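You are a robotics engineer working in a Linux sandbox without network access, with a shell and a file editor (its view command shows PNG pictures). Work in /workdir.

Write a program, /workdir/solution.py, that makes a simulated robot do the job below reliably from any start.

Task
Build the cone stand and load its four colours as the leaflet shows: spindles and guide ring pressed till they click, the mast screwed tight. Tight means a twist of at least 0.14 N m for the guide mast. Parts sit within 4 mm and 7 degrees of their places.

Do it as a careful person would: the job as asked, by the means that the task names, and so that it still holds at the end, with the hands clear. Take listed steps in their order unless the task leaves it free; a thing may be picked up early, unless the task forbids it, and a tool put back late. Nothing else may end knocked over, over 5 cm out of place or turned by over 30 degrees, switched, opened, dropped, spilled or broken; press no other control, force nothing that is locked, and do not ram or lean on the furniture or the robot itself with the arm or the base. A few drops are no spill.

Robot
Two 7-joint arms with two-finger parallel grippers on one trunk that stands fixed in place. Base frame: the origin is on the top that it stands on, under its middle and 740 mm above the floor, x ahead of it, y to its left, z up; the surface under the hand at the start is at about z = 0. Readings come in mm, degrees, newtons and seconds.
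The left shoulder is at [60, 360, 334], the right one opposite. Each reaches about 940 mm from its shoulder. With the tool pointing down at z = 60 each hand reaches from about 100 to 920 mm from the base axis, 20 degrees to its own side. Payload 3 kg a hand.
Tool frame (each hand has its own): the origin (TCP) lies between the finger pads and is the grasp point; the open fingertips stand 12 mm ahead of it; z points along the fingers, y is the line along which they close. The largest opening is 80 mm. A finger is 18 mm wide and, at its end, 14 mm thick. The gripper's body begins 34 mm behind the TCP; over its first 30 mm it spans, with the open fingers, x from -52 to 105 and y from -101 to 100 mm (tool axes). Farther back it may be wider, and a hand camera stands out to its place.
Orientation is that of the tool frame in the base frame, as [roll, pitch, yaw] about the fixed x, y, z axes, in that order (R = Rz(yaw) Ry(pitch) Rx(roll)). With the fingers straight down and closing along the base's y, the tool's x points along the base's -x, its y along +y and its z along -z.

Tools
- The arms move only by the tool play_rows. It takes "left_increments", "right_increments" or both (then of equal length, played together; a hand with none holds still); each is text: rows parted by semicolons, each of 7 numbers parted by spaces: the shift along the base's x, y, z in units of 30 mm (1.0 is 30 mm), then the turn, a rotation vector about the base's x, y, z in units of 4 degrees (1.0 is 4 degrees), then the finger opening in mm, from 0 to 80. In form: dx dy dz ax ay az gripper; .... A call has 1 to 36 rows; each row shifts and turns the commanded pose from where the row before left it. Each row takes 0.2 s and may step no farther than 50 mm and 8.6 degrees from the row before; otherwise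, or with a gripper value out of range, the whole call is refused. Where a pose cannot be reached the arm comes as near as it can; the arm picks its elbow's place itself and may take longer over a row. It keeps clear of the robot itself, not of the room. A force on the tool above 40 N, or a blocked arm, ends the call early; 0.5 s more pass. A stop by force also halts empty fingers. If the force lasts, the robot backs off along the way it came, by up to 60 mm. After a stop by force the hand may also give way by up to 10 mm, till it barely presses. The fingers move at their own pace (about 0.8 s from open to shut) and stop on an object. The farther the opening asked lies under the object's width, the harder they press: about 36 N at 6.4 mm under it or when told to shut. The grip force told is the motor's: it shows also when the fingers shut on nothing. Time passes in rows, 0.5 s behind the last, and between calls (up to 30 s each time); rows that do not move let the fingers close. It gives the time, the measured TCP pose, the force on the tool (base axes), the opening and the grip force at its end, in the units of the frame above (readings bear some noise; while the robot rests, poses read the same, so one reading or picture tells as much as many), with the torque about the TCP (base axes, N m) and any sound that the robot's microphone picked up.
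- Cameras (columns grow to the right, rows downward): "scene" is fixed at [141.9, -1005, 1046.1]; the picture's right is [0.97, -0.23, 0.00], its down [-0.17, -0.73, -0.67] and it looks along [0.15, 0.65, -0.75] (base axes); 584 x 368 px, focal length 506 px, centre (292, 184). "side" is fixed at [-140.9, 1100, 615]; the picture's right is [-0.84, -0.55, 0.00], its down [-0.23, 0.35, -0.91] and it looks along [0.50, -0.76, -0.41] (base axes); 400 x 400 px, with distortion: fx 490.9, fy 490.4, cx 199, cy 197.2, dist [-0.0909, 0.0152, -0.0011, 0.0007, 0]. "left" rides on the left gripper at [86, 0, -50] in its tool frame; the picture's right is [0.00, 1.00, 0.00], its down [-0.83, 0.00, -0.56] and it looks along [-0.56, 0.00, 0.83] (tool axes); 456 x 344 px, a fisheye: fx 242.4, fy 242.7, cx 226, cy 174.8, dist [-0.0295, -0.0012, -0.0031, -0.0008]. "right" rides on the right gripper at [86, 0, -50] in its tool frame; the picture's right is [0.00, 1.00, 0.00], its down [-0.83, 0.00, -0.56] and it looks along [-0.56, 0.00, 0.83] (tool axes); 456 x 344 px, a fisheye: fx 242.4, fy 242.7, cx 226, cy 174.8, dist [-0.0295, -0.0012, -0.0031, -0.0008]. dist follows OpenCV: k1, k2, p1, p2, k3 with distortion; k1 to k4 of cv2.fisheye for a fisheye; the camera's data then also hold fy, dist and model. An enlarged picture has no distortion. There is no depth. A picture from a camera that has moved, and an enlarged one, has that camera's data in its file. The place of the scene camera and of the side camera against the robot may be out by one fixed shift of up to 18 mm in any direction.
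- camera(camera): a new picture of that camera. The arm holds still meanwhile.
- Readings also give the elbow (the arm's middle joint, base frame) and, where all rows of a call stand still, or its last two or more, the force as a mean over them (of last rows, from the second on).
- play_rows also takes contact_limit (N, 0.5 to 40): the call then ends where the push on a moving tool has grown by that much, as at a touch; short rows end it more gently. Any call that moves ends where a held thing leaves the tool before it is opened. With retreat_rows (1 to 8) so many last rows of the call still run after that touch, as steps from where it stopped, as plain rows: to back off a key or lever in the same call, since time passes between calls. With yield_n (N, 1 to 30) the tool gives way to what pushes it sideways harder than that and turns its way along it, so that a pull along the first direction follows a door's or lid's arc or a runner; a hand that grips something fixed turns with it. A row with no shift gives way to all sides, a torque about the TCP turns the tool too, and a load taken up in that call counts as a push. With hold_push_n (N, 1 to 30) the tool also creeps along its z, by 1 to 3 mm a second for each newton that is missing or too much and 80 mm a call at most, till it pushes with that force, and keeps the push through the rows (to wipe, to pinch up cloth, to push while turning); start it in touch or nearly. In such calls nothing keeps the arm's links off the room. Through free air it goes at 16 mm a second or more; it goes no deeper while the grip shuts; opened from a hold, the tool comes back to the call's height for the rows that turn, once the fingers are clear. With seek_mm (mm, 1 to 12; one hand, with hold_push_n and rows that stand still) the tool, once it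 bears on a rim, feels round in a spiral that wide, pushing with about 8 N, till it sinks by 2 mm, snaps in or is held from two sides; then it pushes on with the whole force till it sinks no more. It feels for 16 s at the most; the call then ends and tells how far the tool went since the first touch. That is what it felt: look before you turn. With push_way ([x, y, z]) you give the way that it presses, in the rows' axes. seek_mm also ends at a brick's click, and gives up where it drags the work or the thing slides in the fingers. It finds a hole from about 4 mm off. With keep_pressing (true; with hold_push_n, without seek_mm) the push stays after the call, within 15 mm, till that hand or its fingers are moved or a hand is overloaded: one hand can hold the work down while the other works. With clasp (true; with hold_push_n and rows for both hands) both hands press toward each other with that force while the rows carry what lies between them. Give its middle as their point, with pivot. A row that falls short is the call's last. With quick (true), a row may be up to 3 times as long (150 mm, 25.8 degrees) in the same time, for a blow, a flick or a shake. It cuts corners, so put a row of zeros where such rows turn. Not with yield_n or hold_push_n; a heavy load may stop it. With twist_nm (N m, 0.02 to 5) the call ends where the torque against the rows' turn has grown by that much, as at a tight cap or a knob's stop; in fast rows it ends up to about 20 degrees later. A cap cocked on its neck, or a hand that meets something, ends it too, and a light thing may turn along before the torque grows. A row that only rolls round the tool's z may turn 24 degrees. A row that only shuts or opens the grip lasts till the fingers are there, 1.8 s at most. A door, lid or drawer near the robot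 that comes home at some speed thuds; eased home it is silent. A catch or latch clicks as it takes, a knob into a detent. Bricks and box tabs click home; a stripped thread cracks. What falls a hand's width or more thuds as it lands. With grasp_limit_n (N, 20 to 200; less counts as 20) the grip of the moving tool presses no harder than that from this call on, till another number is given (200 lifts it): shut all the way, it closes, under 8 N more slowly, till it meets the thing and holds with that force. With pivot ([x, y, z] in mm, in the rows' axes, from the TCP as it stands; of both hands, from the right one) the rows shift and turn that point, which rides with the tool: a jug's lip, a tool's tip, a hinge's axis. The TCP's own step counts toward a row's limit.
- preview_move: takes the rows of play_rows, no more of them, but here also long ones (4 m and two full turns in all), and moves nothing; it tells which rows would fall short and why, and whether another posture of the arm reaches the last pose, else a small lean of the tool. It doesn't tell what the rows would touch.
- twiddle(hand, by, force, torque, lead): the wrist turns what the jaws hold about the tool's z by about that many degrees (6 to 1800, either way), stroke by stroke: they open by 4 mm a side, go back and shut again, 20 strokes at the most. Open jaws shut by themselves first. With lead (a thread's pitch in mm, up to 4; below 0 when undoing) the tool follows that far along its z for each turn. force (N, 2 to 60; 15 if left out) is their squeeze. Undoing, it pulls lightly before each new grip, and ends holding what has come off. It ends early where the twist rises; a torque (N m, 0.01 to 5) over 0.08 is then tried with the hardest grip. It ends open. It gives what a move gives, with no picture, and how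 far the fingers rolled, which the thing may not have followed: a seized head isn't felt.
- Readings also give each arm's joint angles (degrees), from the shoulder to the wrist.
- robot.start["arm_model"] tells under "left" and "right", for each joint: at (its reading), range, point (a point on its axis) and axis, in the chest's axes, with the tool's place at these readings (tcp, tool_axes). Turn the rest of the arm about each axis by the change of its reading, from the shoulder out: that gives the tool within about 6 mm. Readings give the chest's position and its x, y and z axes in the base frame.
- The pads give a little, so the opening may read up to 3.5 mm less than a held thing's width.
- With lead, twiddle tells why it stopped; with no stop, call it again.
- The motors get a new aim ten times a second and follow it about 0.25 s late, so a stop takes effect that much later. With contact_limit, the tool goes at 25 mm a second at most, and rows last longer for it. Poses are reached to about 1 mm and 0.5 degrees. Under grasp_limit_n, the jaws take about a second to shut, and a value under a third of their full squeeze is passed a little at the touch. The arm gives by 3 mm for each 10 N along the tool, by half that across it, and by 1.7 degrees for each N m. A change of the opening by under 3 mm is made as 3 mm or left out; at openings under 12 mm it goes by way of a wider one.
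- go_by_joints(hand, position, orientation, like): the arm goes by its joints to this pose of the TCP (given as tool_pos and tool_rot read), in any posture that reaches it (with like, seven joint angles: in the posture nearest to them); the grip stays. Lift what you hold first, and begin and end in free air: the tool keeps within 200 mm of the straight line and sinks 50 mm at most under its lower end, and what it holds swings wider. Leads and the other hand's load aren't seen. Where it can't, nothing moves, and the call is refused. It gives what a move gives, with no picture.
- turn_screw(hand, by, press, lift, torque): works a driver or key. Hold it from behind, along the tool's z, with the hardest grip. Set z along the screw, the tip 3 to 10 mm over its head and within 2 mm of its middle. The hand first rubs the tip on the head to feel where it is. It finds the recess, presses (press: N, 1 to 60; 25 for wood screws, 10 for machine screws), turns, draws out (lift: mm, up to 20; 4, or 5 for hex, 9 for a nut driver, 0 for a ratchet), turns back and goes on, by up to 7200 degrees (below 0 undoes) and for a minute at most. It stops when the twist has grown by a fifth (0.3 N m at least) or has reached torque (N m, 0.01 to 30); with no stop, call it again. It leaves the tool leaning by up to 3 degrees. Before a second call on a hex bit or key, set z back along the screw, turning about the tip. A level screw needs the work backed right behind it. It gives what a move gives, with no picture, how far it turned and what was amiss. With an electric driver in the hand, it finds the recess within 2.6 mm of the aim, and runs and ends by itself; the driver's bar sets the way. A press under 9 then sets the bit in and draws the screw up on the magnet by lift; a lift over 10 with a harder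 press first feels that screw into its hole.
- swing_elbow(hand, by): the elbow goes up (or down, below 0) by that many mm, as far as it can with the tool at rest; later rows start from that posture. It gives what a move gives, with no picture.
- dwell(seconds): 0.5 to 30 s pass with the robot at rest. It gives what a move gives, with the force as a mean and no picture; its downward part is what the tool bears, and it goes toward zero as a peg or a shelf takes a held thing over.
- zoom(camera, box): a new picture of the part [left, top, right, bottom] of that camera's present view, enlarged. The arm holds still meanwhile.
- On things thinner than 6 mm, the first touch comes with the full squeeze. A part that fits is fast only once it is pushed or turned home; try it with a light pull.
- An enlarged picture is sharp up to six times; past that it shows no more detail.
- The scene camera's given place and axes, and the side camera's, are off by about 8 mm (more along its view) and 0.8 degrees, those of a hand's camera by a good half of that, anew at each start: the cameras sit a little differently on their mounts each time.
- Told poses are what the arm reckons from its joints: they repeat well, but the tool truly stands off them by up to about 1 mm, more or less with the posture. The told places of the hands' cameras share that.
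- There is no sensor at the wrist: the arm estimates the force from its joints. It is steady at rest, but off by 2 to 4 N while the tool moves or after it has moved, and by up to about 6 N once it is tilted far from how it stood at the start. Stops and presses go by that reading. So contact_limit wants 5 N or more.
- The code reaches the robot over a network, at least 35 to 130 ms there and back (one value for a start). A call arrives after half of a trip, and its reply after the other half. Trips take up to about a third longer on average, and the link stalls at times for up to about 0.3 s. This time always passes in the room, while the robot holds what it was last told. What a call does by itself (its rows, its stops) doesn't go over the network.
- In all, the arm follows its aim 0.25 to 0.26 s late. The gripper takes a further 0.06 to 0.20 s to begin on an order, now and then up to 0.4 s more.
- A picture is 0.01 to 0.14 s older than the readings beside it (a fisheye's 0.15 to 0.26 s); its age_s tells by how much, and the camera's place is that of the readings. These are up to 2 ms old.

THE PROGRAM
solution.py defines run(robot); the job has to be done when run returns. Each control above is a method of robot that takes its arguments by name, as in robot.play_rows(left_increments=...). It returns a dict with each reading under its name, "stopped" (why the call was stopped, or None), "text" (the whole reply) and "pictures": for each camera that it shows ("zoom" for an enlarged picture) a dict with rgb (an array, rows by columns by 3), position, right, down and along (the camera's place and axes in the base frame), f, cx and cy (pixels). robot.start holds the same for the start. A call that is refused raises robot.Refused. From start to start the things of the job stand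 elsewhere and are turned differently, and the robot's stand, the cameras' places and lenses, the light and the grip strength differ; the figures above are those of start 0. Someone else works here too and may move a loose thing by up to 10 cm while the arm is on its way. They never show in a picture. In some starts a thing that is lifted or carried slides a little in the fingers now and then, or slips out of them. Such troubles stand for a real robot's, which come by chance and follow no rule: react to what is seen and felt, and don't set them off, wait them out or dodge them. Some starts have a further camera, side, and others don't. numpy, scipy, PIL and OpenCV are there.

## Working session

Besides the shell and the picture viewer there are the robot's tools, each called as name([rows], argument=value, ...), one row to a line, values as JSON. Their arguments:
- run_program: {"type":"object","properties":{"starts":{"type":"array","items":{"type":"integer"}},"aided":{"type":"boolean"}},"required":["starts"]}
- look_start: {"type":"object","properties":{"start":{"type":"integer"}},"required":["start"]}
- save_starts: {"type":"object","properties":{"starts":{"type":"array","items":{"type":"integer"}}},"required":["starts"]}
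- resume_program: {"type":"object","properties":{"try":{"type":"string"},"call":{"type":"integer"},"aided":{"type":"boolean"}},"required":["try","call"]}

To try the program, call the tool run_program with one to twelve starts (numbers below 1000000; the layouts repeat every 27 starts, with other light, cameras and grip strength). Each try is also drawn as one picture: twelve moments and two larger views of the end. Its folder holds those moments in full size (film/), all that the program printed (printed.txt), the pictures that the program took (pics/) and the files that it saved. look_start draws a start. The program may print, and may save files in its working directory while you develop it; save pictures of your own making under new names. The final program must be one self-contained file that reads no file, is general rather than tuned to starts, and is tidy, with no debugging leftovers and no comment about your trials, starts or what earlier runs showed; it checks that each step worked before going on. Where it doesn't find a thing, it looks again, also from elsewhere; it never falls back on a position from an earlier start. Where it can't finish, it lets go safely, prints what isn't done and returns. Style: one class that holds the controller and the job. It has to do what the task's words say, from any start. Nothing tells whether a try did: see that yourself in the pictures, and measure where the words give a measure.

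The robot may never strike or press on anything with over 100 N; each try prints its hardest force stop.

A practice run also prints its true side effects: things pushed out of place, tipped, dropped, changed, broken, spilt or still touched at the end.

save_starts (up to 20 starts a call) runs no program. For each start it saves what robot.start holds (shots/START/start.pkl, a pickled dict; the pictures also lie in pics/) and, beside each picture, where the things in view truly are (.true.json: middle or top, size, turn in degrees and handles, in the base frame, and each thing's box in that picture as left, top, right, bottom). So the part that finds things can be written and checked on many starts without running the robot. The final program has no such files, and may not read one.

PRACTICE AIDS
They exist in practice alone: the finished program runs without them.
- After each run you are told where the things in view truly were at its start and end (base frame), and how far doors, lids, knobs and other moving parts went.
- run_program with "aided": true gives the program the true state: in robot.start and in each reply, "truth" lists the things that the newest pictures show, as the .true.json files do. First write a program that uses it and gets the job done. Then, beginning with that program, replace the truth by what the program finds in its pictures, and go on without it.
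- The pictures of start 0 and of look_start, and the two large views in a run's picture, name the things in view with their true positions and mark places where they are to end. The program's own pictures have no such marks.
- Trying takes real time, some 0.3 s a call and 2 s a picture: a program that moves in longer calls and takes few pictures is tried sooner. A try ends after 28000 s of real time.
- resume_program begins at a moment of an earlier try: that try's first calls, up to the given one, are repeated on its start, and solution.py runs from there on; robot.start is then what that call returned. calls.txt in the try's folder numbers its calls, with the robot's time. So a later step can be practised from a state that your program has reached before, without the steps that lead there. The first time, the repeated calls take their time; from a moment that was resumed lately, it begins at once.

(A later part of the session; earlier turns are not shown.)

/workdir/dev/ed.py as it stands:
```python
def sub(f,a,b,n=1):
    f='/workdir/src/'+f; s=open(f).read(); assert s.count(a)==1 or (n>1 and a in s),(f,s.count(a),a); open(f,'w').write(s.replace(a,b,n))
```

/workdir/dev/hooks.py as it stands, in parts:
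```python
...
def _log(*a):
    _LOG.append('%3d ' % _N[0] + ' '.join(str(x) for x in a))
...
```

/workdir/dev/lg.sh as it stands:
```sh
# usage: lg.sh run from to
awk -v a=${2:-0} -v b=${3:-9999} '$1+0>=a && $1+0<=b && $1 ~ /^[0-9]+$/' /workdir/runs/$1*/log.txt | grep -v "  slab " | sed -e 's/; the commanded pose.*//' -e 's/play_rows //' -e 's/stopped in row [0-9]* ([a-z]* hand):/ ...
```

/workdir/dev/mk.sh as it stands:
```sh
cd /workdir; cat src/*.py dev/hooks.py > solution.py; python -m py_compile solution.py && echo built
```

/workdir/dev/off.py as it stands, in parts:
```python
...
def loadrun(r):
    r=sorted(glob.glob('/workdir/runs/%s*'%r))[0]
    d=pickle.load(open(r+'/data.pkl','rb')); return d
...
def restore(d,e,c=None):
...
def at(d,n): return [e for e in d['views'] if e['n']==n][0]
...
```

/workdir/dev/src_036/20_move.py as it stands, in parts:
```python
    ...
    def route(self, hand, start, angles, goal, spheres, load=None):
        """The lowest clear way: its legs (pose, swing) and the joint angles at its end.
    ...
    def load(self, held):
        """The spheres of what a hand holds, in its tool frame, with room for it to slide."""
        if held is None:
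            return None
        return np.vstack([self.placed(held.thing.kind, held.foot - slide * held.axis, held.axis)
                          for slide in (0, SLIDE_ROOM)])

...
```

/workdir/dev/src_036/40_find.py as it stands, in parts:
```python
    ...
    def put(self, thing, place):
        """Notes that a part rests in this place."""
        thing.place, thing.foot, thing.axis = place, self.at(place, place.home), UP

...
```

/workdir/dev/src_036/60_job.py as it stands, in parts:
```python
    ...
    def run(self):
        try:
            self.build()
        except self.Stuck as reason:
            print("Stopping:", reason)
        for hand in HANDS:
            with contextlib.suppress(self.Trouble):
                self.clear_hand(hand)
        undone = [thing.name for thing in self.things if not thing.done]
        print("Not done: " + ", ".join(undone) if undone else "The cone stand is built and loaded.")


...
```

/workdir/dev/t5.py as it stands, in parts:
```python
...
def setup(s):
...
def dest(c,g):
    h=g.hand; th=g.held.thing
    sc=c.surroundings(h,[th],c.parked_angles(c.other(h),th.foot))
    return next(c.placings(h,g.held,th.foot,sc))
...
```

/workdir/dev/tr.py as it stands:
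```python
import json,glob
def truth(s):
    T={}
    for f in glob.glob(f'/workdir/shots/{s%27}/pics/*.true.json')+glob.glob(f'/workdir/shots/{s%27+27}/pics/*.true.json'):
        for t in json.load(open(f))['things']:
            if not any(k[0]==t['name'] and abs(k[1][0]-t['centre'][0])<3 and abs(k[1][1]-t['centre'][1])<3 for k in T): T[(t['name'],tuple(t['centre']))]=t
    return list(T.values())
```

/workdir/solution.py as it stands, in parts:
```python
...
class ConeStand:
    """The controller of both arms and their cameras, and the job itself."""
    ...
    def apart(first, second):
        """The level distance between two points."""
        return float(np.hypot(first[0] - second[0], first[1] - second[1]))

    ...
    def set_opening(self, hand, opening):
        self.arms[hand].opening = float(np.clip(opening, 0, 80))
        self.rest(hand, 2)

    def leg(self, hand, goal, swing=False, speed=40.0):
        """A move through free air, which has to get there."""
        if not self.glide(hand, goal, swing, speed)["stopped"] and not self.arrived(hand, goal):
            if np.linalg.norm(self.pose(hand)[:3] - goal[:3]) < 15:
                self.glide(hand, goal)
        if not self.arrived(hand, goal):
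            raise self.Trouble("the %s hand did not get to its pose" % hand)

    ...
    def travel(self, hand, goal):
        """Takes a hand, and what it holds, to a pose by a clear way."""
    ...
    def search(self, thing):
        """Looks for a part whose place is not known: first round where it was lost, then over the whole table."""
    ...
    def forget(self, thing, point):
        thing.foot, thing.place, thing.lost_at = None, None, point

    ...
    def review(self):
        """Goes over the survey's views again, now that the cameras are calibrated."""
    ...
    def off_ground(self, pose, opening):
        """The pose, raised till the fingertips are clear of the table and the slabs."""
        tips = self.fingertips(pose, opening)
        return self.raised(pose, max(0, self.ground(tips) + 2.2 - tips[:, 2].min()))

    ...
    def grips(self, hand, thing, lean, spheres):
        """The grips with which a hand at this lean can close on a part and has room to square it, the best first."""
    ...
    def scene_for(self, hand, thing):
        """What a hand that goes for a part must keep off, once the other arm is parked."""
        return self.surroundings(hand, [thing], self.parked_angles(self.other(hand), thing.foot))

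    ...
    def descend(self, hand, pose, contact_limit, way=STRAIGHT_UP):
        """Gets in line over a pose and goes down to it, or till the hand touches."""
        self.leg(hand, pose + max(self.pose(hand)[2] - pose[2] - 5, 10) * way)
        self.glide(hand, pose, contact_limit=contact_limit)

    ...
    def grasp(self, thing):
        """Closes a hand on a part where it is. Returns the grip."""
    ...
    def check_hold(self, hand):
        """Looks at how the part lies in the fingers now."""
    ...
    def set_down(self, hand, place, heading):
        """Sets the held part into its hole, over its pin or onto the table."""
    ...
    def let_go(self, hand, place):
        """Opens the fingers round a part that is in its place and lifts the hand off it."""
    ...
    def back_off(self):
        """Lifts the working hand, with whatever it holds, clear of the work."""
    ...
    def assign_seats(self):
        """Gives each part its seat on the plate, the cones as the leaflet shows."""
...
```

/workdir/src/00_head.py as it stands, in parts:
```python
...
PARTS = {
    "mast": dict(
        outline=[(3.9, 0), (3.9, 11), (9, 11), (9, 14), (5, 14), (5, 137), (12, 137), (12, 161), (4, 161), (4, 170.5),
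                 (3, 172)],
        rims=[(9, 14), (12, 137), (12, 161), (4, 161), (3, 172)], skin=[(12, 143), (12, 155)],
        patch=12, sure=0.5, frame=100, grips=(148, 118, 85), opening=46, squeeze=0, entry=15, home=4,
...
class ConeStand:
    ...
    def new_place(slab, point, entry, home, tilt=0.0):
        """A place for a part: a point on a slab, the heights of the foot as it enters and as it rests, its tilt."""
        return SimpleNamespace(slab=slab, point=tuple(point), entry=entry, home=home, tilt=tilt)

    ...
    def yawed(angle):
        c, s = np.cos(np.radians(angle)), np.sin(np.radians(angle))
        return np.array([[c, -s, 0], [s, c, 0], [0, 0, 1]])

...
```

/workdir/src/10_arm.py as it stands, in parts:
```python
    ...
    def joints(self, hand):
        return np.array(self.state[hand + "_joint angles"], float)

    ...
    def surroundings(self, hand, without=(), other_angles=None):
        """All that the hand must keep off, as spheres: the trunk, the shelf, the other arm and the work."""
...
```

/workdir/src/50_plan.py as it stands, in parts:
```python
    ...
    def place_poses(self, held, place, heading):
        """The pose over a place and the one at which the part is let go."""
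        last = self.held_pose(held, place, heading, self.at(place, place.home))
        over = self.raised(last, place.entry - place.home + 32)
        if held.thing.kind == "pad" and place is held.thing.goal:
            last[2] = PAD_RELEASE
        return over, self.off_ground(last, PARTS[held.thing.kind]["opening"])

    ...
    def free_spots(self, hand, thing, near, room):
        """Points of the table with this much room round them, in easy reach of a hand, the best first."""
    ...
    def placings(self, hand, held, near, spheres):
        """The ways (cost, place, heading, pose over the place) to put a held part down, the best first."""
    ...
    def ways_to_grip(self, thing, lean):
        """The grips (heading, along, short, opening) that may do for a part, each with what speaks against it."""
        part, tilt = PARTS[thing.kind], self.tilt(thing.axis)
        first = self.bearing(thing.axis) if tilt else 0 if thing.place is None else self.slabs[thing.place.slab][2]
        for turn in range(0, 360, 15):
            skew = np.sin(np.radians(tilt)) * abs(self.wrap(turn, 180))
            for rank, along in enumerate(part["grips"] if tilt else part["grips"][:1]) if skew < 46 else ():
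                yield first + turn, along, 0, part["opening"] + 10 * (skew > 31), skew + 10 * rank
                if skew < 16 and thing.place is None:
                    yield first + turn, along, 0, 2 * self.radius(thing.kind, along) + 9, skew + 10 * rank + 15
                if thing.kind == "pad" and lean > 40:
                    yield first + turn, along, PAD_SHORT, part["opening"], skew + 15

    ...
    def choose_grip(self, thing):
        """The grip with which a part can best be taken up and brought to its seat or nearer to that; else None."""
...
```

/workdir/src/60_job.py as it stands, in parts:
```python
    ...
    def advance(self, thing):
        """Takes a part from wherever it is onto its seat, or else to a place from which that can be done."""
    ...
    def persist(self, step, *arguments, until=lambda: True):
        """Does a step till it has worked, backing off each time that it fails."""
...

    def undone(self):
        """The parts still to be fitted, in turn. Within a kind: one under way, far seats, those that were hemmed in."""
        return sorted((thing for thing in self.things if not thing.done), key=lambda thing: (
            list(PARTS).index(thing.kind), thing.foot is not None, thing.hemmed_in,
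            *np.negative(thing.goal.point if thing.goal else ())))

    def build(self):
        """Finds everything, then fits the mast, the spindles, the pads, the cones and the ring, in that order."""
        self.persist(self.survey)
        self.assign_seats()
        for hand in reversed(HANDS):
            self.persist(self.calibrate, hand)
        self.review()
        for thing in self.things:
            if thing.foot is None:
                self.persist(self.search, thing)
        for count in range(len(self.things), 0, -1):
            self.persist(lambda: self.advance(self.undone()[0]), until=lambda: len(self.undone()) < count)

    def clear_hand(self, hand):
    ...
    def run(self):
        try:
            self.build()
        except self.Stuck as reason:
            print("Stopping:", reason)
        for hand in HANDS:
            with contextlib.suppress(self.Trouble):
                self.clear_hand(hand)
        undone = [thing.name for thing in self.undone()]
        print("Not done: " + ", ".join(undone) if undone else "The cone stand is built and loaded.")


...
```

```bash
cd /workdir; python - <<'E'
import sys; sys.path.insert(0,'dev')
from ed import sub
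sub('60_job.py','''    def undone(self):
        """The parts still to be fitted, in turn. Within a kind: one under way, far seats, those that were hemmed in."""
        return sorted((thing for thing in self.things if not thing.done), key=lambda thing: (
            list(PARTS).index(thing.kind), thing.foot is not None, thing.hemmed_in,
            *np.negative(thing.goal.point if thing.goal else ())))
''','''    def next_part(self):
        """The part whose turn it is. Of one kind: a part under way, then the far seats, at last what was hemmed in."""
        return min((thing for thing in self.things if not thing.done), key=lambda thing: (
            list(PARTS).index(thing.kind), thing.foot is not None, thing.hemmed_in, *np.negative(thing.goal.point)))
''')
sub('60_job.py','''        for count in range(len(self.things), 0, -1):
            self.persist(lambda: self.advance(self.undone()[0]), until=lambda: len(self.undone()) < count)
''','''        for count in range(len(self.things)):
            self.persist(lambda: self.advance(self.next_part()),
                         until=lambda: sum(thing.done for thing in self.things) > count)
''')
sub('60_job.py','''for thing in self.undone()]''','''for thing in self.things if not thing.done]''')
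E
awk 'length>120' src/*.py; cat dev/t5.py; nproc
```

```text
from off import *
from tr import truth
np.set_printoptions(precision=0,suppress=True,linewidth=160)
def setup(s):
    st=pickle.load(open(f'/workdir/shots/{s}/start.pkl','rb')); c=make(st); U=truth(s)
    g=lambda n:[t for t in U if n in t['name']]
    b=g('base')[0]; c.slabs['plate']=np.array([*b['centre'][:2],b['yaw']+90.])
    if g('leaflet'):
        l=g('leaflet')[0]; a=l['yaw']+90; c.slabs['sheet']=np.array([*(l['centre'][:2]-96*c.yawed(a)[:2,0]),a])
    pins=g('mast')+g('cone spindle')
    p=pins[0]; a=p['yaw']+90
    if not g('mast'): return None
    c.slabs['block']=np.array([*(p['centre'][:2]-100*c.yawed(a)[:2,0]),a])
    for th,sl in zip(c.things[:5],(100,50,0,-50,-100)): c.put(th,c.slot(th.kind,(float(sl),0.)))
    for th,t in zip(c.things[5:9],g('pad')): th.foot=np.array([*t['centre'][:2],0.])
    for th in c.things[9:]:
        t=g(th.tint+' embroidery' if th.kind=='cone' else 'guide ring')
        if t: th.foot=np.array([*t[0]['centre'][:2],0.])
    c.colour_plan=list(G['COLOURS']); c.assign_seats()
    return c
def dest(c,g):
    h=g.hand; th=g.held.thing
    sc=c.surroundings(h,[th],c.parked_angles(c.other(h),th.foot))
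    return next(c.placings(h,g.held,th.foot,sc))
if __name__=='__main__':
  for s in map(int,sys.argv[1:]):
    c=setup(s)
    if c is None: continue
    c.arms['left'].facing=0.; out=[]; t0=time.time()
    for th in c.things:
        if th.foot is None: out.append('?'); continue
        try:
            g=c.choose_grip(th); h=g.hand; d=dest(c,g)
            out.append('%s%s%d%s'%(th.kind[0],h[0].upper(),g.lean,'' if d[1] is th.goal else '>'+d[1].slab)+(' %s c%.0f'%(th.foot[:2],g.cost) if th.kind=='ring' else ''))
            c.arms[h].facing=None; o=c.other(h); c.arms[o].facing=c.parked_angles(o,th.foot)[0]
        except c.Trouble as e: out.append('FAIL %s %s'%(th.kind,th.foot))
        c.put(th,th.goal)
    print(s,' '.join(out),round(time.time()-t0),flush=True)
2
```

```bash
cd /workdir/dev; cat > t45.py <<'E'
"""map of grips for a pad (or cone/ring) near an arm's base, the others of its kind being fitted"""
from t5 import *
kind=sys.argv[1]; s=int(sys.argv[2]); side=1 if kind=='pad' else -1
for b in (-110,-90,-70,-45,-20,10,40,70):
    out=[]
    for r in {'pad':(112,119,126,133,141,150),'cone':(112,120,130,142),'ring':(150,160,175)}[kind]:
        c=setup(s); idx=[i for i,t in enumerate(c.things) if t.kind==kind]; th=c.things[idx[-1]]
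        for t in c.things[:idx[-1]]: c.put(t,t.goal)
        th.foot=np.array([60,360*side,0])+c.yawed(b*side)@[r,0,0]; c.arms['right'].facing=0.
        t0=time.time(); g=c.choose_grip(th)
        out.append('%d:'%r+('-' if g is None else '%s%d/%d c%.0f %s'%(g.hand[0],g.lean,g.short,g.cost,dest(c,g)[1].slab[0]))+' (%.0fs)'%(time.time()-t0))
    print(b,'  '.join(out),flush=True)
E
(timeout 550 python t45.py pad 0 > /tmp/p.txt 2>&1 &  (timeout 270 python t45.py cone 0; timeout 270 python t45.py ring 0) > /tmp/c.txt 2>&1; wait); cat /tmp/p.txt /tmp/c.txt
```

```text
-110 112:- (1s)  119:- (1s)  126:- (1s)  133:- (1s)  141:- (5s)  150:l50/8 c48 t (4s)
-90 112:- (1s)  119:- (1s)  126:- (1s)  133:- (1s)  141:l42/8 c89 p (1s)  150:l42/8 c62 p (2s)
-70 112:- (1s)  119:l50/8 c54 t (2s)  126:l50/8 c48 t (2s)  133:l50/0 c33 t (2s)  141:l42/8 c58 p (2s)  150:l42/8 c26 p (2s)
-45 112:- (1s)  119:l50/8 c53 t (2s)  126:l50/8 c48 t (2s)  133:l50/0 c33 t (2s)  141:l42/8 c57 p (2s)  150:l42/8 c33 p (2s)
-20 112:- (1s)  119:l50/8 c55 t (2s)  126:l50/8 c48 t (2s)  133:l50/0 c33 t (2s)  141:l42/8 c59 p (2s)  150:l42/8 c26 p (2s)
10 112:- (1s)  119:l50/8 c55 t (1s)  126:l50/8 c48 t (2s)  133:l50/0 c33 t (2s)  141:l42/8 c59 p (2s)  150:l42/8 c26 p (2s)
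40 112:- (1s)  119:l50/8 c54 t (1s)  126:l50/8 c48 t (1s)  133:l50/0 c33 t (1s)  141:l42/8 c59 p (2s)  150:l42/8 c26 p (2s)
70 112:- (1s)  119:l50/8 c54 t (1s)  126:l50/8 c48 t (1s)  133:l50/0 c33 t (1s)  141:l42/8 c58 p (2s)  150:l42/8 c26 p (2s)
-110 112:- (1s)  120:- (1s)  130:- (4s)  142:r50/0 c108 t (9s)
-90 112:r50/0 c226 t (1s)  120:r50/0 c137 t (1s)  130:l-22/0 c110 p (4s)  142:l-12/0 c77 p (1s)
-70 112:- (1s)  120:r50/0 c145 t (1s)  130:l42/0 c85 p (2s)  142:l-12/0 c71 p (1s)
-45 112:r50/0 c228 t (2s)  120:r50/0 c138 t (3s)  130:l-22/0 c73 p (1s)  142:l-12/0 c67 p (1s)
-20 112:- (1s)  120:r50/0 c146 t (4s)  130:l42/0 c76 p (2s)  142:l-12/0 c69 p (1s)
10 112:- (1s)  120:r50/0 c146 t (3s)  130:l-22/0 c167 p (1s)  142:l-12/0 c152 p (2s)
40 112:- (1s)  120:r50/0 c146 t (1s)  130:r50/0 c61 t (1s)  142:r50/0 c18 t (1s)
70 112:- (1s)  120:r50/0 c145 t (1s)  130:r50/0 c61 t (1s)  142:r50/0 c18 t (1s)
-110 150:- (4s)  160:- (5s)  175:- (1s)
-90 150:r42/0 c74 p (17s)  160:- (24s)  175:l0/0 c42 p (1s)
-70 150:r42/0 c41 p (12s)  160:r42/0 c8 p (19s)  175:l0/0 c42 p (1s)
-45 150:r42/0 c40 p (13s)  160:r42/0 c8 p (20s)  175:l0/0 c43 p (2s)
-20 150:r42/0 c42 p (12s)  160:r42/0 c8 p (20s)  175:l0/0 c44 p (1s)
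10 150:r42/0 c42 p (16s)  160:r42/0 c8 p (17s)  175:r42/0 c5 p (5s)
40 150:r42/0 c42 p (1s)  160:r42/0 c8 p (1s)  175:r42/0 c5 p (1s)
70 150:r42/0 c41 p (1s)  160:r42/0 c8 p (1s)  175:r42/0 c5 p (1s)
```

```bash
cd /workdir; python - <<'E'
import sys; sys.path.insert(0,'dev')
from ed import sub
sub('50_plan.py','PAD_SHORT, part["opening"], skew + 15','PAD_SHORT, part["opening"], skew + 40')
E
sh dev/mk.sh
```

```text
built
```

run_program(starts=[132,135], aided=false)

```text
start 132: the program ran to its end; ended at 1265 s after 633 calls; force stops 0; side effects: none; picture: runs/041_start132/film.png
truly, at the start (base frame, mm): cone stand base middle [302.0, 32.0, 8.0], turned -94.0 degrees; felt pad middle [206.0, 312.0, 5.0], turned -90.0 degrees; red embroidery cone middle [412.0, -187.0, 50.0], turned -117.0 degrees; felt pad middle [253.0, 412.0, 5.0], turned -110.0 degrees; yellow embroidery cone middle [201.0, -171.0, 50.0], turned -103.0 degrees; felt pad middle [396.0, 299.0, 5.0], turned -106.0 degrees; green embroidery cone middle [310.0, -239.0, 50.0], turned -90.0 degrees; felt pad middle [492.0, 293.0, 5.0], turned -96.0 degrees; blue embroidery cone middle [283.0, -146.0, 50.0], turned -94.0 degrees; cone spindle middle [205.0, 186.0, 52.0], turned -84.0 degrees; cone spindle middle [255.0, 191.0, 52.0], turned -84.0 degrees; cone spindle middle [305.0, 196.0, 52.0], turned -84.0 degrees; cone spindle middle [354.0, 202.0, 52.0], turned -84.0 degrees; guide mast middle [404.0, 207.0, 95.0], turned -84.0 degrees; guide ring middle [270.0, -371.0, 13.0], turned -88.0 degrees; cone stand leaflet middle [663.0, 69.0, 133.0], turned -90.0 degrees
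truly, at the end (base frame, mm): cone stand base middle [302.0, 32.0, 8.0], turned -94.0 degrees; felt pad middle [347.0, -21.0, 20.0], turned -170.0 degrees; red embroidery cone middle [356.0, 78.0, 74.0], turned -91.0 degrees; felt pad middle [355.0, 78.0, 20.0], turned -70.0 degrees; yellow embroidery cone middle [346.0, -22.0, 74.0], turned -77.0 degrees; felt pad middle [255.0, 85.0, 20.0], turned -169.0 degrees; green embroidery cone middle [257.0, 86.0, 74.0], turned 86.0 degrees; felt pad middle [249.0, -14.0, 20.0], turned 66.0 degrees; blue embroidery cone middle [248.0, -15.0, 74.0], turned -129.0 degrees; cone spindle middle [248.0, -14.0, 47.0], turned -125.0 degrees; cone spindle middle [255.0, 86.0, 47.0], turned 41.0 degrees; cone spindle middle [348.0, -21.0, 48.0], turned -89.0 degrees; cone spindle middle [355.0, 79.0, 47.0], turned -49.0 degrees; guide mast middle [302.0, 32.0, 90.0], turned -78.0 degrees; guide ring middle [302.0, 32.0, 178.0], turned -4.0 degrees; ribbon reel middle [744.0, 380.0, 11.0], turned -80.0 degrees
Trying again: the felt pad slipped out of the left hand
Trying again: the fingers missed the guide ring
The cone stand is built and loaded.

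start 135: the program ran to its end; ended at 972 s after 511 calls; force stops 0; side effects: none; picture: runs/041_start135/film.png
truly, at the start (base frame, mm): cone stand base middle [363.0, 11.0, 8.0], turned -85.0 degrees; felt pad middle [164.0, 253.0, 5.0], turned -68.0 degrees; red embroidery cone middle [445.0, -142.0, 50.0], turned -72.0 degrees; felt pad middle [298.0, 392.0, 5.0], turned -55.0 degrees; yellow embroidery cone middle [241.0, -270.0, 50.0], turned -78.0 degrees; felt pad middle [371.0, 291.0, 5.0], turned -83.0 degrees; green embroidery cone middle [464.0, -266.0, 50.0], turned -76.0 degrees; felt pad middle [487.0, 374.0, 5.0], turned -116.0 degrees; blue embroidery cone middle [330.0, -158.0, 50.0], turned -102.0 degrees; cone spindle middle [259.0, 206.0, 52.0], turned -98.0 degrees; cone spindle middle [309.0, 199.0, 52.0], turned -98.0 degrees; cone spindle middle [358.0, 192.0, 52.0], turned -98.0 degrees; cone spindle middle [408.0, 185.0, 52.0], turned -98.0 degrees; guide mast middle [457.0, 178.0, 95.0], turned -98.0 degrees; guide ring middle [271.0, -436.0, 13.0], turned -107.0 degrees; cone stand leaflet middle [636.0, -90.0, 133.0], turned -96.0 degrees
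truly, at the end (base frame, mm): cone stand base middle [363.0, 11.0, 8.0], turned -85.0 degrees; felt pad middle [318.0, -43.0, 20.0], turned -152.0 degrees; red embroidery cone middle [409.0, 66.0, 74.0], turned -97.0 degrees; felt pad middle [309.0, 56.0, 20.0], turned 131.0 degrees; yellow embroidery cone middle [418.0, -34.0, 74.0], turned -58.0 degrees; felt pad middle [408.0, 65.0, 20.0], turned -93.0 degrees; green embroidery cone middle [310.0, 56.0, 74.0], turned -25.0 degrees; felt pad middle [418.0, -34.0, 20.0], turned 159.0 degrees; blue embroidery cone middle [318.0, -43.0, 74.0], turned -126.0 degrees; cone spindle middle [318.0, -43.0, 47.0], turned -145.0 degrees; cone spindle middle [309.0, 56.0, 47.0], turned 51.0 degrees; cone spindle middle [418.0, -34.0, 47.0], turned -74.0 degrees; cone spindle middle [409.0, 65.0, 47.0], turned -35.0 degrees; guide mast middle [363.0, 11.0, 90.0], turned -99.0 degrees; guide ring middle [363.0, 11.0, 178.0], turned -40.0 degrees; cone stand leaflet middle [636.0, -90.0, 133.0], turned -96.0 degrees
Trying again: the left hand met something on its way down to the felt pad
The cone stand is built and loaded.
```

```bash
cd /workdir; W=200 sh dev/lg.sh 041_start132 240 400 | grep -v refound | head -50; echo; W=200 sh dev/lg.sh 041_start132 500 700 | grep -v refound | tail -32; echo ------; W=230 sh dev/lg.sh 041_start135 240 400 | grep -v refound | grep -B6 -A12 TROUBLE
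```

```text
241 hold spindle [-29.7 -0.3 50.2] 32.6 0.74 w 13.0 39.5
244 ! left t=511 [246.9 -29.4 74.2] F [-0.4, -0.7, 2.1] T [-0.15, -0.12, 0.4] w 13.0 39.0 TOUCH
245 touched off [-30.2 -0.3 51. ]
247 pin hole [ 0.2 -0.6 0. ] tip 0.60 [-30.1 0.2 50.8]
253 set down [247.5 -14.8 6.6]
254 ! left t=522 [247.4 -17.5 63.9] F [-1.2, 5.1, 22.6] T [-0.15, 0.09, 0.41] w 13.0 39.1 heard: snap
254 pressed [247.8 -15.1 4.9]
256 off pose left [ 0. 0.7 -6.6 0. -0.2] [-1.2, -1.1, 0.8] [ 59.4 14.9 9.4 130.7 -17.2 65.8 -13.6]
259 seat fit [-0.3 -0.4 0.1] 0.71 
259 GRIP felt pad [251.8 408.9 0. ] left 165 42 4 c5 t=528
268 close [253.5 411. 0. ] 0.67 
271 ! left t=551 [255.9 410.1 17.8] F [0.0, 1.5, 1.0] T [-0.15, 0.28, 0.46] w 52.5 1.5 the held thing left the tool
272 picked 52.5 1.5
275 hold pad [-11.4 -1.1 17. ] 46.9 0.80 w 52.5 1.0
275 to table [390. 525.] 0.0 [210. 46.9]
283 hold pad [-10.8 -0.9 17.3] 48.3 0.83 w 52.5 1.4
285 set down [389.7 524.4 -1.3]
287 GRIP felt pad [389.7 524.4 0. ] left 180 12 4 c12 t=574
294 close [388.9 523.8 0. ] 0.73 
298 picked 52.7 1.4
301 hold pad [-4.1 -1. 16.5] 12.7 0.64 w 52.7 1.6
301 to plate [50. 50.] 0.0 [176.1 12.7]
307 hold pad [-3.6 -1.2 16. ] 11.8 0.66 w 52.7 1.4
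309 set down [354.7 77. 42.8]
313 seat fit [-0.2 0.5 -1.9] 0.88 
313 GRIP felt pad [205.1 309.2 0. ] left 165 42 4 c28 t=616
320 close [205.8 310.8 0. ] 0.69 
324 picked 50.6 1.7
327 TROUBLE lose the felt pad slipped out of the left hand fit 0.25
336 FOUND felt pad mid [223.7 301.4 4.5] [0.0, 0.0, 1.0] None 0.64 
336 GRIP felt pad [223.7 301.4 0. ] left 210 42 4 c13 t=653
342 close [224.5 302.1 0. ] 0.72 
345 ! left t=674 [225.8 302.7 17.1] F [-1.1, -0.5, -0.5] T [0.03, 0.12, 0.1] w 52.7 2.5 the held thing left the tool
346 picked 52.5 1.1
349 hold pad [-12.8 -0.9 14.7] 46.7 0.77 w 52.5 1.1
349 to table [390. 525.] 0.0 [210. 46.7]
357 hold pad [-13.2 -0.9 15. ] 47.4 0.81 w 52.5 1.9
359 set down [390.3 525.1 -1.5]
361 GRIP felt pad [390.3 525.1 0. ] left 180 12 4 c12 t=697
368 close [388.9 524.4 0. ] 0.74 
372 picked 52.7 1.5
375 hold pad [-2.8 -1.1 14. ] 8.7 0.65 w 52.7 1.9
375 to plate [ 50. -50.] 0.0 [100.8 8.7]
381 hold pad [-3.9 -0.3 14.8] 11.1 0.63 w 52.7 1.3
383 set down [345.3 -21.5 42.8]
387 seat fit [-0. 0.1 -1.4] 0.90 
387 GRIP felt pad [394. 296.9 0. ] right 240 0 4 c0 t=743

504 GRIP green cone [ 312.6 -241.3 0. ] right 180 22 76 c5 t=965
515 close [ 309.7 -238.7 0. ] 0.77 
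519 picked 42.4 39.5
522 hold cone [-30.4 0.1 72.5] 23.7 0.76 w 42.4 38.8
522 to plate [-50. 50.] 0.0 [-3.9 23.7]
529 hold cone [-31.5 0.1 72.7] 22.8 0.77 w 42.4 38.5
531 set down [254.7 85.9 23.8]
535 seat fit [1.4 0.1 0.9] 0.81 
535 GRIP blue cone [ 281.5 -147.1 0. ] left 120 0 76 c0 t=1032
548 close [ 282.3 -146.1 0. ] 0.76 
552 picked 42.0 39.3
555 hold cone [ 1.1 -1.1 79.9] -0.3 0.74 w 42.0 39.5
555 to plate [-50. -50.] 0.0 [85.6 -0.3]
561 hold cone [ 0.7 -0.3 80. ] -0.3 0.77 w 42.0 39.1
563 set down [247.2 -14.3 24. ]
567 seat fit [ 0. -0.1 1.2] 0.78 
567 GRIP guide ring [ 270.5 -367.3 0. ] right 180 42 17 c2 t=1100
579 close [ 270.2 -371.4 0. ] 0.67 
584 TROUBLE grasp the fingers missed the guide ring fit 0.67
585 GRIP guide ring [ 270.2 -371.4 0. ] right 150 42 17 c16 t=1147
592 GRIP guide ring [ 338.4 -403.6 0. ] left 105 -12 17 c0 t=1158
608 close [ 338.7 -403.2 0. ] 0.66 
612 picked 21.2 38.5
615 hold ring [ 3.7 -1. 21.3] -12.3 0.61 w 21.2 39.4
615 to plate [0. 0.] 0.0 [190.4 -12.3]
621 hold ring [ 4.7 -1.3 20.9] -11.7 0.67 w 21.2 39.1
623 set down [300.8 31.2 173. ]
624 ! left t=1243 [301.4 33.7 187.7] F [-4.7, -4.1, 7.0] T [-0.01, 0.01, 0.04] w 21.2 38.5 the left tool went since the first touch: [0.4, 1.4, 0.0]
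625 ! left t=1252 [301.1 32.7 186.6] F [-2.4, 0.6, -1.9] T [0.02, -0.24, 0.14] w 21.0 39.0 the left tool went since the first touch: [-0.4, -0.8, -1.2] | heard: snap | it sank and bears again, or is h
625 pressed [301.4 31.3 165.1]
629 seat fit [ 0. 0.5 -0. ] 0.69 
633 cpu 118.16893384800001 real 1122.5087506771088 t 1265.2
------
266 hold pad [-6.3 0.2 17.3] 23.0 0.71 w 52.4 1.6
268 set down [409.4 64.6 40.7]
272 seat fit [ 0. 0.8 -1.3] 0.91 
272 GRIP felt pad [486.6 371.8 0. ] left 180 12 4 c0 t=556
279 close [488.4 373.5 0. ] 0.75 
281 ! left t=573 [489.1 373.4 21.7] F [-1.3, -0.1, 6.7] T [-0.03, -0.28, 0.28] w 74.4 0.0 TOUCH
281 TROUBLE grasp the left hand met something on its way down to the felt pad fit 0.75
282 GRIP felt pad [488.4 373.5 0. ] left 210 12 4 c12 t=579
287 GRIP felt pad [509.1 421.7 0. ] left 195 12 4 c0 t=591
294 close [509.1 422.5 0. ] 0.76 
298 picked 52.7 0.9
301 hold pad [-1.3 -0.7 14.8] 11.1 0.65 w 52.6 1.2
301 to plate [ 50. -50.] 0.0 [110. 11.1]
307 hold pad [-3.2 -0.1 16.4] 12.5 0.69 w 52.6 0.9
309 set down [418.6 -34.1 42.4]
313 seat fit [ 0.5 0.2 -1.5] 0.91 
313 GRIP felt pad [298.8 390.4 0. ] left 180 32 4 c4 t=633
320 close [299. 392. 0.] 0.70 
323 ! left t=654 [300.5 392.4 17.8] F [-1.1, 1.4, 5.4] T [-0.3, -0.25, 0.17] w 50.3 3.7 the held thing left the tool
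```

```bash
cd /workdir; cat > dev/cramp.py <<'E'


def _cramp(self):
    self.persist(self.survey); self.assign_seats()
    self.persist(self.calibrate, 'left'); self.review()
    pads = [t for t in self.things if t.kind == 'pad' and t.foot is not None]
    base = self.arms['left'].foot; h = 'left'
    pad = min(pads, key=lambda t: self.apart(t.foot, base))
    present = self.present
    self.present = lambda hand, to_seat=True: present(hand, False)
    choose = self.choose_grip
    for b, r in ((-70, 121), (15, 120), (-45, 127), (50, 124), (-20, 134), (-60, 142), (0, 122)):
        def forced(thing):
            gs = [g for g in self.grips(h, thing, 50, self.scene_for(h, thing)) if g.short]
            return gs[0] if gs else choose(thing)
        try:
            for _ in range(3):
                self.choose_grip = forced
                g = self.grasp(pad)
                self.choose_grip = choose
                self.leg(h, self.pose(h) + 45 * g.way, speed=14.0); self.check_hold(h)
                if g.lean == 50: break
                pl, hd = self.present(h); self.set_down(h, pl, hd); self.let_go(h, pl)
            out = self.yawed(b)[:, 0]
            pose = self.off_ground(np.array([*(base + (r + 11) * out)[:2], 0, b + 180, 50.]), 74)
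            way = np.r_[0.6 * out[:2], 1, 0, 0]
            self.travel(h, pose + 105 * way); self.descend(h, pose, 10, way)
            self.arms[h].held = None; self.set_opening(h, 74); self.leg(h, pose + 105 * way, speed=15.)
            self.forget(pad, base + r * out); pad.tried = []; pad.hemmed_in = False
            _log('CRAMPED', b, r)
            self.persist(self.advance, pad, until=lambda: pad.foot is not None and self.apart(pad.foot, base) > 250)
            print(b, r, 'fetched')
        except self.Trouble as e:
            print(b, r, 'setup failed', e); self.choose_grip = choose; self.back_off()
            if self.arms[h].held: self.persist(self.advance, pad, until=lambda: pad.foot is not None)
            if pad.foot is None: self.search(pad)
ConeStand.build = _cramp
E
cat src/*.py dev/hooks.py dev/cramp.py > solution.py
```

```text
(no output)
```

run_program(starts=[139,136], aided=true)

```text
start 139: the program ran to its end; ended at 519 s after 110 calls; force stops 0; side effects: none; picture: runs/042_start139/film.png
truly, at the start (base frame, mm): cone stand base middle [368.0, 7.0, 8.0], turned -110.0 degrees; felt pad middle [300.0, 289.0, 5.0], turned -95.0 degrees; red embroidery cone middle [405.0, -175.0, 50.0], turned -87.0 degrees; felt pad middle [298.0, 380.0, 5.0], turned -78.0 degrees; yellow embroidery cone middle [319.0, -259.0, 50.0], turned -93.0 degrees; felt pad middle [441.0, 299.0, 5.0], turned -68.0 degrees; green embroidery cone middle [441.0, -267.0, 50.0], turned -54.0 degrees; felt pad middle [380.0, 415.0, 5.0], turned -83.0 degrees; blue embroidery cone middle [304.0, -167.0, 50.0], turned -85.0 degrees; cone spindle middle [217.0, 210.0, 52.0], turned -99.0 degrees; cone spindle middle [267.0, 202.0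, 52.0], turned -99.0 degrees; cone spindle middle [316.0, 195.0, 52.0], turned -99.0 degrees; cone spindle middle [366.0, 187.0, 52.0], turned -99.0 degrees; guide mast middle [415.0, 180.0, 95.0], turned -99.0 degrees; guide ring middle [278.0, -417.0, 13.0], turned -113.0 degrees; cone stand leaflet middle [647.0, 53.0, 133.0], turned -87.0 degrees
truly, at the end (base frame, mm): cone stand base middle [368.0, 7.0, 8.0], turned -110.0 degrees; felt pad middle [300.0, 289.0, 5.0], turned -95.0 degrees; red embroidery cone middle [405.0, -175.0, 50.0], turned -87.0 degrees; felt pad middle [100.0, 249.0, 5.0], turned -115.0 degrees; yellow embroidery cone middle [319.0, -259.0, 50.0], turned -93.0 degrees; felt pad middle [441.0, 299.0, 5.0], turned -68.0 degrees; green embroidery cone middle [441.0, -267.0, 50.0], turned -54.0 degrees; felt pad middle [380.0, 415.0, 5.0], turned -83.0 degrees; blue embroidery cone middle [304.0, -167.0, 50.0], turned -85.0 degrees; cone spindle middle [227.0, 216.0, 54.0], turned -92.0 degrees; cone spindle middle [267.0, 203.0, 52.0], turned -99.0 degrees; cone spindle middle [317.0, 195.0, 52.0], turned -99.0 degrees; cone spindle middle [366.0, 187.0, 52.0], turned -99.0 degrees; guide mast middle [415.0, 180.0, 95.0], turned -99.0 degrees; guide ring middle [278.0, -417.0, 13.0], turned -113.0 degrees; hooped cloth middle [686.0, -492.0, 5.0], turned -89.0 degrees
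Trying again: no hand could get at the felt pad
Trying again: no hand could get at the felt pad
Trying again: no hand could get at the felt pad
Trying again: no hand could get at the felt pad
Trying again: no hand could get at the felt pad
Trying again: no hand could get at the felt pad
Trying again: no hand could get at the felt pad
Trying again: no hand could get at the felt pad
Trying again: no hand could get at the felt pad
Trying again: no hand could get at the felt pad
Trying again: no hand could get at the felt pad
Trying again: no hand could get at the felt pad
Stopping: too many attempts at one step
Not done: guide mast, spindle, spindle, spindle, spindle, felt pad, felt pad, felt pad, felt pad, red cone, yellow cone, green cone, blue cone, guide ring

start 136: the program ran to its end; ended at 298 s after 118 calls; force stops 0; side effects: none; picture: runs/042_start136/film.png
truly, at the start (base frame, mm): cone stand base middle [326.0, 19.0, 8.0], turned -71.0 degrees; felt pad middle [298.0, 281.0, 5.0], turned -91.0 degrees; red embroidery cone middle [412.0, -184.0, 50.0], turned -106.0 degrees; felt pad middle [278.0, 356.0, 5.0], turned -92.0 degrees; yellow embroidery cone middle [190.0, -255.0, 50.0], turned -71.0 degrees; felt pad middle [413.0, 297.0, 5.0], turned -56.0 degrees; green embroidery cone middle [401.0, -272.0, 50.0], turned -78.0 degrees; felt pad middle [380.0, 422.0, 5.0], turned -76.0 degrees; blue embroidery cone middle [285.0, -209.0, 50.0], turned -93.0 degrees; cone spindle middle [222.0, 191.0, 52.0], turned -91.0 degrees; cone spindle middle [272.0, 191.0, 52.0], turned -91.0 degrees; cone spindle middle [322.0, 190.0, 52.0], turned -91.0 degrees; cone spindle middle [372.0, 189.0, 52.0], turned -91.0 degrees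; guide mast middle [422.0, 189.0, 95.0], turned -91.0 degrees; guide ring middle [273.0, -391.0, 13.0], turned -92.0 degrees; cone stand leaflet middle [592.0, -13.0, 133.0], turned -99.0 degrees
truly, at the end (base frame, mm): cone stand base middle [326.0, 19.0, 8.0], turned -71.0 degrees; felt pad middle [298.0, 281.0, 5.0], turned -91.0 degrees; red embroidery cone middle [412.0, -184.0, 50.0], turned -106.0 degrees; felt pad middle [322.0, 343.0, 5.0], turned -106.0 degrees; yellow embroidery cone middle [190.0, -255.0, 50.0], turned -71.0 degrees; felt pad middle [413.0, 297.0, 5.0], turned -56.0 degrees; green embroidery cone middle [401.0, -272.0, 50.0], turned -78.0 degrees; felt pad middle [380.0, 422.0, 5.0], turned -76.0 degrees; blue embroidery cone middle [285.0, -209.0, 50.0], turned -93.0 degrees; cone spindle middle [222.0, 191.0, 52.0], turned -91.0 degrees; cone spindle middle [272.0, 191.0, 52.0], turned -91.0 degrees; cone spindle middle [322.0, 190.0, 52.0], turned -91.0 degrees; cone spindle middle [372.0, 189.0, 52.0], turned -91.0 degrees; guide mast middle [422.0, 189.0, 95.0], turned -91.0 degrees; guide ring middle [273.0, -391.0, 13.0], turned -92.0 degrees; hooped cloth middle [686.0, -492.0, 5.0], turned -89.0 degrees
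Trying again: there is nowhere to put the felt pad
Trying again: there is nowhere to put the felt pad
Trying again: there is nowhere to put the felt pad
Trying again: there is nowhere to put the felt pad
Trying again: there is nowhere to put the felt pad
Trying again: there is nowhere to put the felt pad
Trying again: there is nowhere to put the felt pad
Trying again: there is nowhere to put the felt pad
Trying again: there is nowhere to put the felt pad
Trying again: there is nowhere to put the felt pad
Trying again: there is nowhere to put the felt pad
Trying again: there is nowhere to put the felt pad
Stopping: too many attempts at one step
Not done: guide mast, spindle, spindle, spindle, spindle, felt pad, felt pad, felt pad, felt pad, red cone, yellow cone, green cone, blue cone, guide ring
```

```bash
cd /workdir; W=200 sh dev/lg.sh 042_start139 30 400 | grep -v refound | head -24; echo ------; W=230 sh dev/lg.sh 042_start136 30 400 | grep -v refound | head -30
```

```text
 42 cal left [ 0.8 -0.4 8.7 0.1 0.1 -0. ] [368.5 5.6 -19.8]
 42 review [322.4 202.6 171.4] [421.3 187.7 9. ]
 49 close [298.8 378.2 0. ] 0.69 true-est [-0.8 1.8 0.5] tilt 0/0
 52 ! left t=97 [307.9 373.2 16.8] F [-0.8, 1.3, 1.7] T [-0.38, 0.02, -0.17] w 52.4 0.8 the held thing left the tool
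 53 picked 52.4 1.1
 56 hold pad [-6.3 -0.6 20.4] 53.0 0.83 true-est [-0.7 1.3 0.8] tilt 0/3 w 52.4 1.0
 64 CRAMPED -70 121
 76 FOUND felt pad mid [100.8 249.5 4.5] [0.0, 0.0, 1.0] None 0.71 true-est [-0.8 -0.5 0.5] tilt 0/0
 76 NO GRIP felt pad [100.8 249.5 0. ]
 76 TROUBLE grasp no hand could get at the felt pad fit 0.71
 76 NO GRIP felt pad [100.8 249.5 0. ]
 76 PUSH felt pad [100.8 249.5 4.5] None
 76 TROUBLE grasp no hand could get at the felt pad fit 0.71
 79 FOUND felt pad mid [100.7 250.1 4.5] [0.0, 0.0, 1.0] None 0.73 true-est [-0.7 -1.1 0.5] tilt 0/0
 79 NO GRIP felt pad [100.7 250.1 0. ]
 79 PUSH felt pad [100.7 250.1 4.5] None
 79 TROUBLE grasp no hand could get at the felt pad fit 0.73
 82 FOUND felt pad mid [100.7 250.1 4.5] [0.0, 0.0, 1.0] None 0.72 true-est [-0.7 -1.1 0.5] tilt 0/0
 82 NO GRIP felt pad [100.7 250.1 0. ]
 82 PUSH felt pad [100.7 250.1 4.5] None
 82 TROUBLE grasp no hand could get at the felt pad fit 0.72
 85 FOUND felt pad mid [100.5 250.1 4.5] [0.0, 0.0, 1.0] None 0.66 true-est [-0.5 -1.1 0.5] tilt 0/0
 85 NO GRIP felt pad [100.5 250.1 0. ]
 85 PUSH felt pad [100.5 250.1 4.5] None
------
 41 cal left [-7.2 3.1 1. -0.1 -0. 0. ] [324.9 20. 18.7]
 41 review [321.7 191.1 -1.1] [421.7 189.3 9. ]
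 48 close [277.4 356.1 0. ] 0.63 true-est [ 0.6 -0.1 0.5] tilt 0/0
 51 ! left t=98 [286. 350.5 17. ] F [1.8, -1.0, 1.2] T [-0.09, -0.11, -0.02] w 52.5 1.5 the held thing left the tool
 52 picked 52.2 1.8
 55 hold pad [-2.5 0.4 21. ] 58.1 0.82 true-est [ 0.1 -0.3 -1.7] tilt 0/8 w 52.2 1.5
 61 ! left t=115 [118.5 198.2 82.6] F [1.3, -0.2, 1.2] T [-0.05, -0.11, 0.01] w 52.2 0.0 TOUCH
 63 CRAMPED -70 121
 75 FOUND felt pad mid [318.2 337.1 4.5] [0.0, 0.0, 1.0] None 0.35 true-est [-0.2 6.9 0.5] tilt 0/0
 75 GRIP felt pad [318.2 337.1 0. ] right 255 0 4 c8 t=152
 84 close [319.5 340.7 0. ] 0.62 true-est [-1.5 3.3 0.5] tilt 0/0
 87 ! right t=172 [319.5 340.6 14.5] F [0.2, -0.6, 1.9] T [0.08, 0.11, 0.35] w 52.5 1.9 the held thing left the tool
 88 picked 52.5 2.0
 91 hold pad [-2.5 -3.1 19.2] -3.5 0.64 true-est [-1.8 0.6 5. ] tilt 0/3 w 52.5 1.6
 91 TROUBLE choose_placing there is nowhere to put the felt pad fit 0.64
 94 hold pad [-5.2 -3.2 21.1] -1.8 0.69 true-est [-3.1 -2.3 6.6] tilt 0/2 w 52.5 1.2
 94 TROUBLE choose_placing there is nowhere to put the felt pad fit 0.69
 97 hold pad [-5.5 -3.4 21. ] -1.6 0.68 true-est [-3.1 -2.6 7.1] tilt 0/2 w 52.5 1.8
 97 TROUBLE choose_placing there is nowhere to put the felt pad fit 0.68
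100 hold pad [-5.5 -3.6 21.3] -1.6 0.68 true-est [-3.2 -2.6 6.5] tilt 0/2 w 52.5 1.5
100 TROUBLE choose_placing there is nowhere to put the felt pad fit 0.68
103 hold pad [-5.1 -3.4 20.9] -2.0 0.65 true-est [-2.6 -2.3 6.1] tilt 0/2 w 52.5 1.3
103 TROUBLE choose_placing there is nowhere to put the felt pad fit 0.65
106 hold pad [-6.1 -3.1 21.5] -1.1 0.65 true-est [-2.4 -3.4 6.9] tilt 0/1 w 52.5 1.9
106 TROUBLE choose_placing there is nowhere to put the felt pad fit 0.65
107 hold pad [-5.9 -3.2 21.4] -1.4 0.64 true-est [-2.4 -3.2 6.8] tilt 0/1 w 52.5 1.9
107 TROUBLE choose_placing there is nowhere to put the felt pad fit 0.64
108 hold pad [-5.8 -3.2 21.3] -1.6 0.66 true-est [-2.4 -3.1 6.7] tilt 0/2 w 52.5 1.9
108 TROUBLE choose_placing there is nowhere to put the felt pad fit 0.66
109 hold pad [-5.7 -3.2 21.3] -1.5 0.65 true-est [-2.4 -3. 6.7] tilt 0/1 w 52.5 1.9
```

```bash
cd /workdir/dev; cat > /tmp/t.py <<'E'
import sys; sys.path.insert(0,'/workdir/dev')
from off import *
d=loadrun('042_start136'); e=at(d,94); c,v=restore(d,e); h='right'; c.arms[h].opening=52.5
held=c.arms[h].held; sp=c.surroundings(h); pose=c.pose(h); print(pose,c.joints(h))
print(c.free_spots(h,held.thing,pose,65)[:6])
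for cost,place,heading,over in c.placings(h,held,pose,sp):
    print(round(cost),place.slab,place.point,heading,over,c.route(h,pose,c.joints(h),over,sp,c.load(held))[0] is not None)
for spot in c.free_spots(h,held.thing,pose,65)[:4]:
    pl=c.new_place('table',spot[:2],45,0); over,last=c.place_poses(held,pl,180); print(over,last,c.cost(h,held.thing,over,last,sp,74)[0])
E
python /tmp/t.py
```

```text
[320.6 340.  159.  254.7  -0.1] [67.7 46.7  2.6 74.1 -2.  59.2 -4.2]
[array([ 540., -375.,    0.]), array([ 490., -425.,    0.]), array([ 540., -425.,    0.]), array([ 490., -475.,    0.]), array([ 540., -475.,    0.]), array([ 440., -525.,    0.])]
2 plate (50.0, -50.0) 153.65030123305525 [386.34  -7.03 140.01 153.65  -3.53] True
2 plate (50.0, -50.0) 303.65030123305525 [387.65 -16.18 140.01 303.65  -3.53] True
2 plate (50.0, -50.0) 138.65030123305525 [387.54  -6.69 140.01 138.65  -3.53] True
3 plate (50.0, -50.0) 318.65030123305525 [388.9  -16.16 140.01 318.65  -3.53] True
3 plate (50.0, -50.0) 333.65030123305525 [390.1  -15.82 140.01 333.65  -3.53] True
3 plate (50.0, -50.0) 348.65030123305525 [391.18 -15.19 140.01 348.65  -3.53] True
153 table (np.float64(540.0), np.float64(-425.0)) 300 [ 539.13 -429.7    96.01  300.     -3.53] False
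154 table (np.float64(540.0), np.float64(-375.0)) 330 [ 541.6  -379.51   96.01  330.     -3.53] False
154 table (np.float64(540.0), np.float64(-425.0)) 330 [ 541.6  -429.51   96.01  330.     -3.53] False
154 table (np.float64(540.0), np.float64(-375.0)) 300 [ 539.13 -379.7    96.01  300.     -3.53] False
155 table (np.float64(540.0), np.float64(-375.0)) 0 [ 543.64 -378.11   96.01    0.     -3.53] False
155 table (np.float64(540.0), np.float64(-425.0)) 0 [ 543.64 -428.11   96.01    0.     -3.53] False
[ 536.36 -371.89   96.01  180.     -3.53] [ 536.36 -371.89   19.01  180.     -3.53] 19.35455448854954
[ 486.36 -421.89   96.01  180.     -3.53] [ 486.36 -421.89   19.01  180.     -3.53] 29.191792840481146
[ 536.36 -421.89   96.01  180.     -3.53] [ 536.36 -421.89   19.01  180.     -3.53] 18.617997483745807
[ 486.36 -471.89   96.01  180.     -3.53] [ 486.36 -471.89   19.01  180.     -3.53] 26.934986878739075
```

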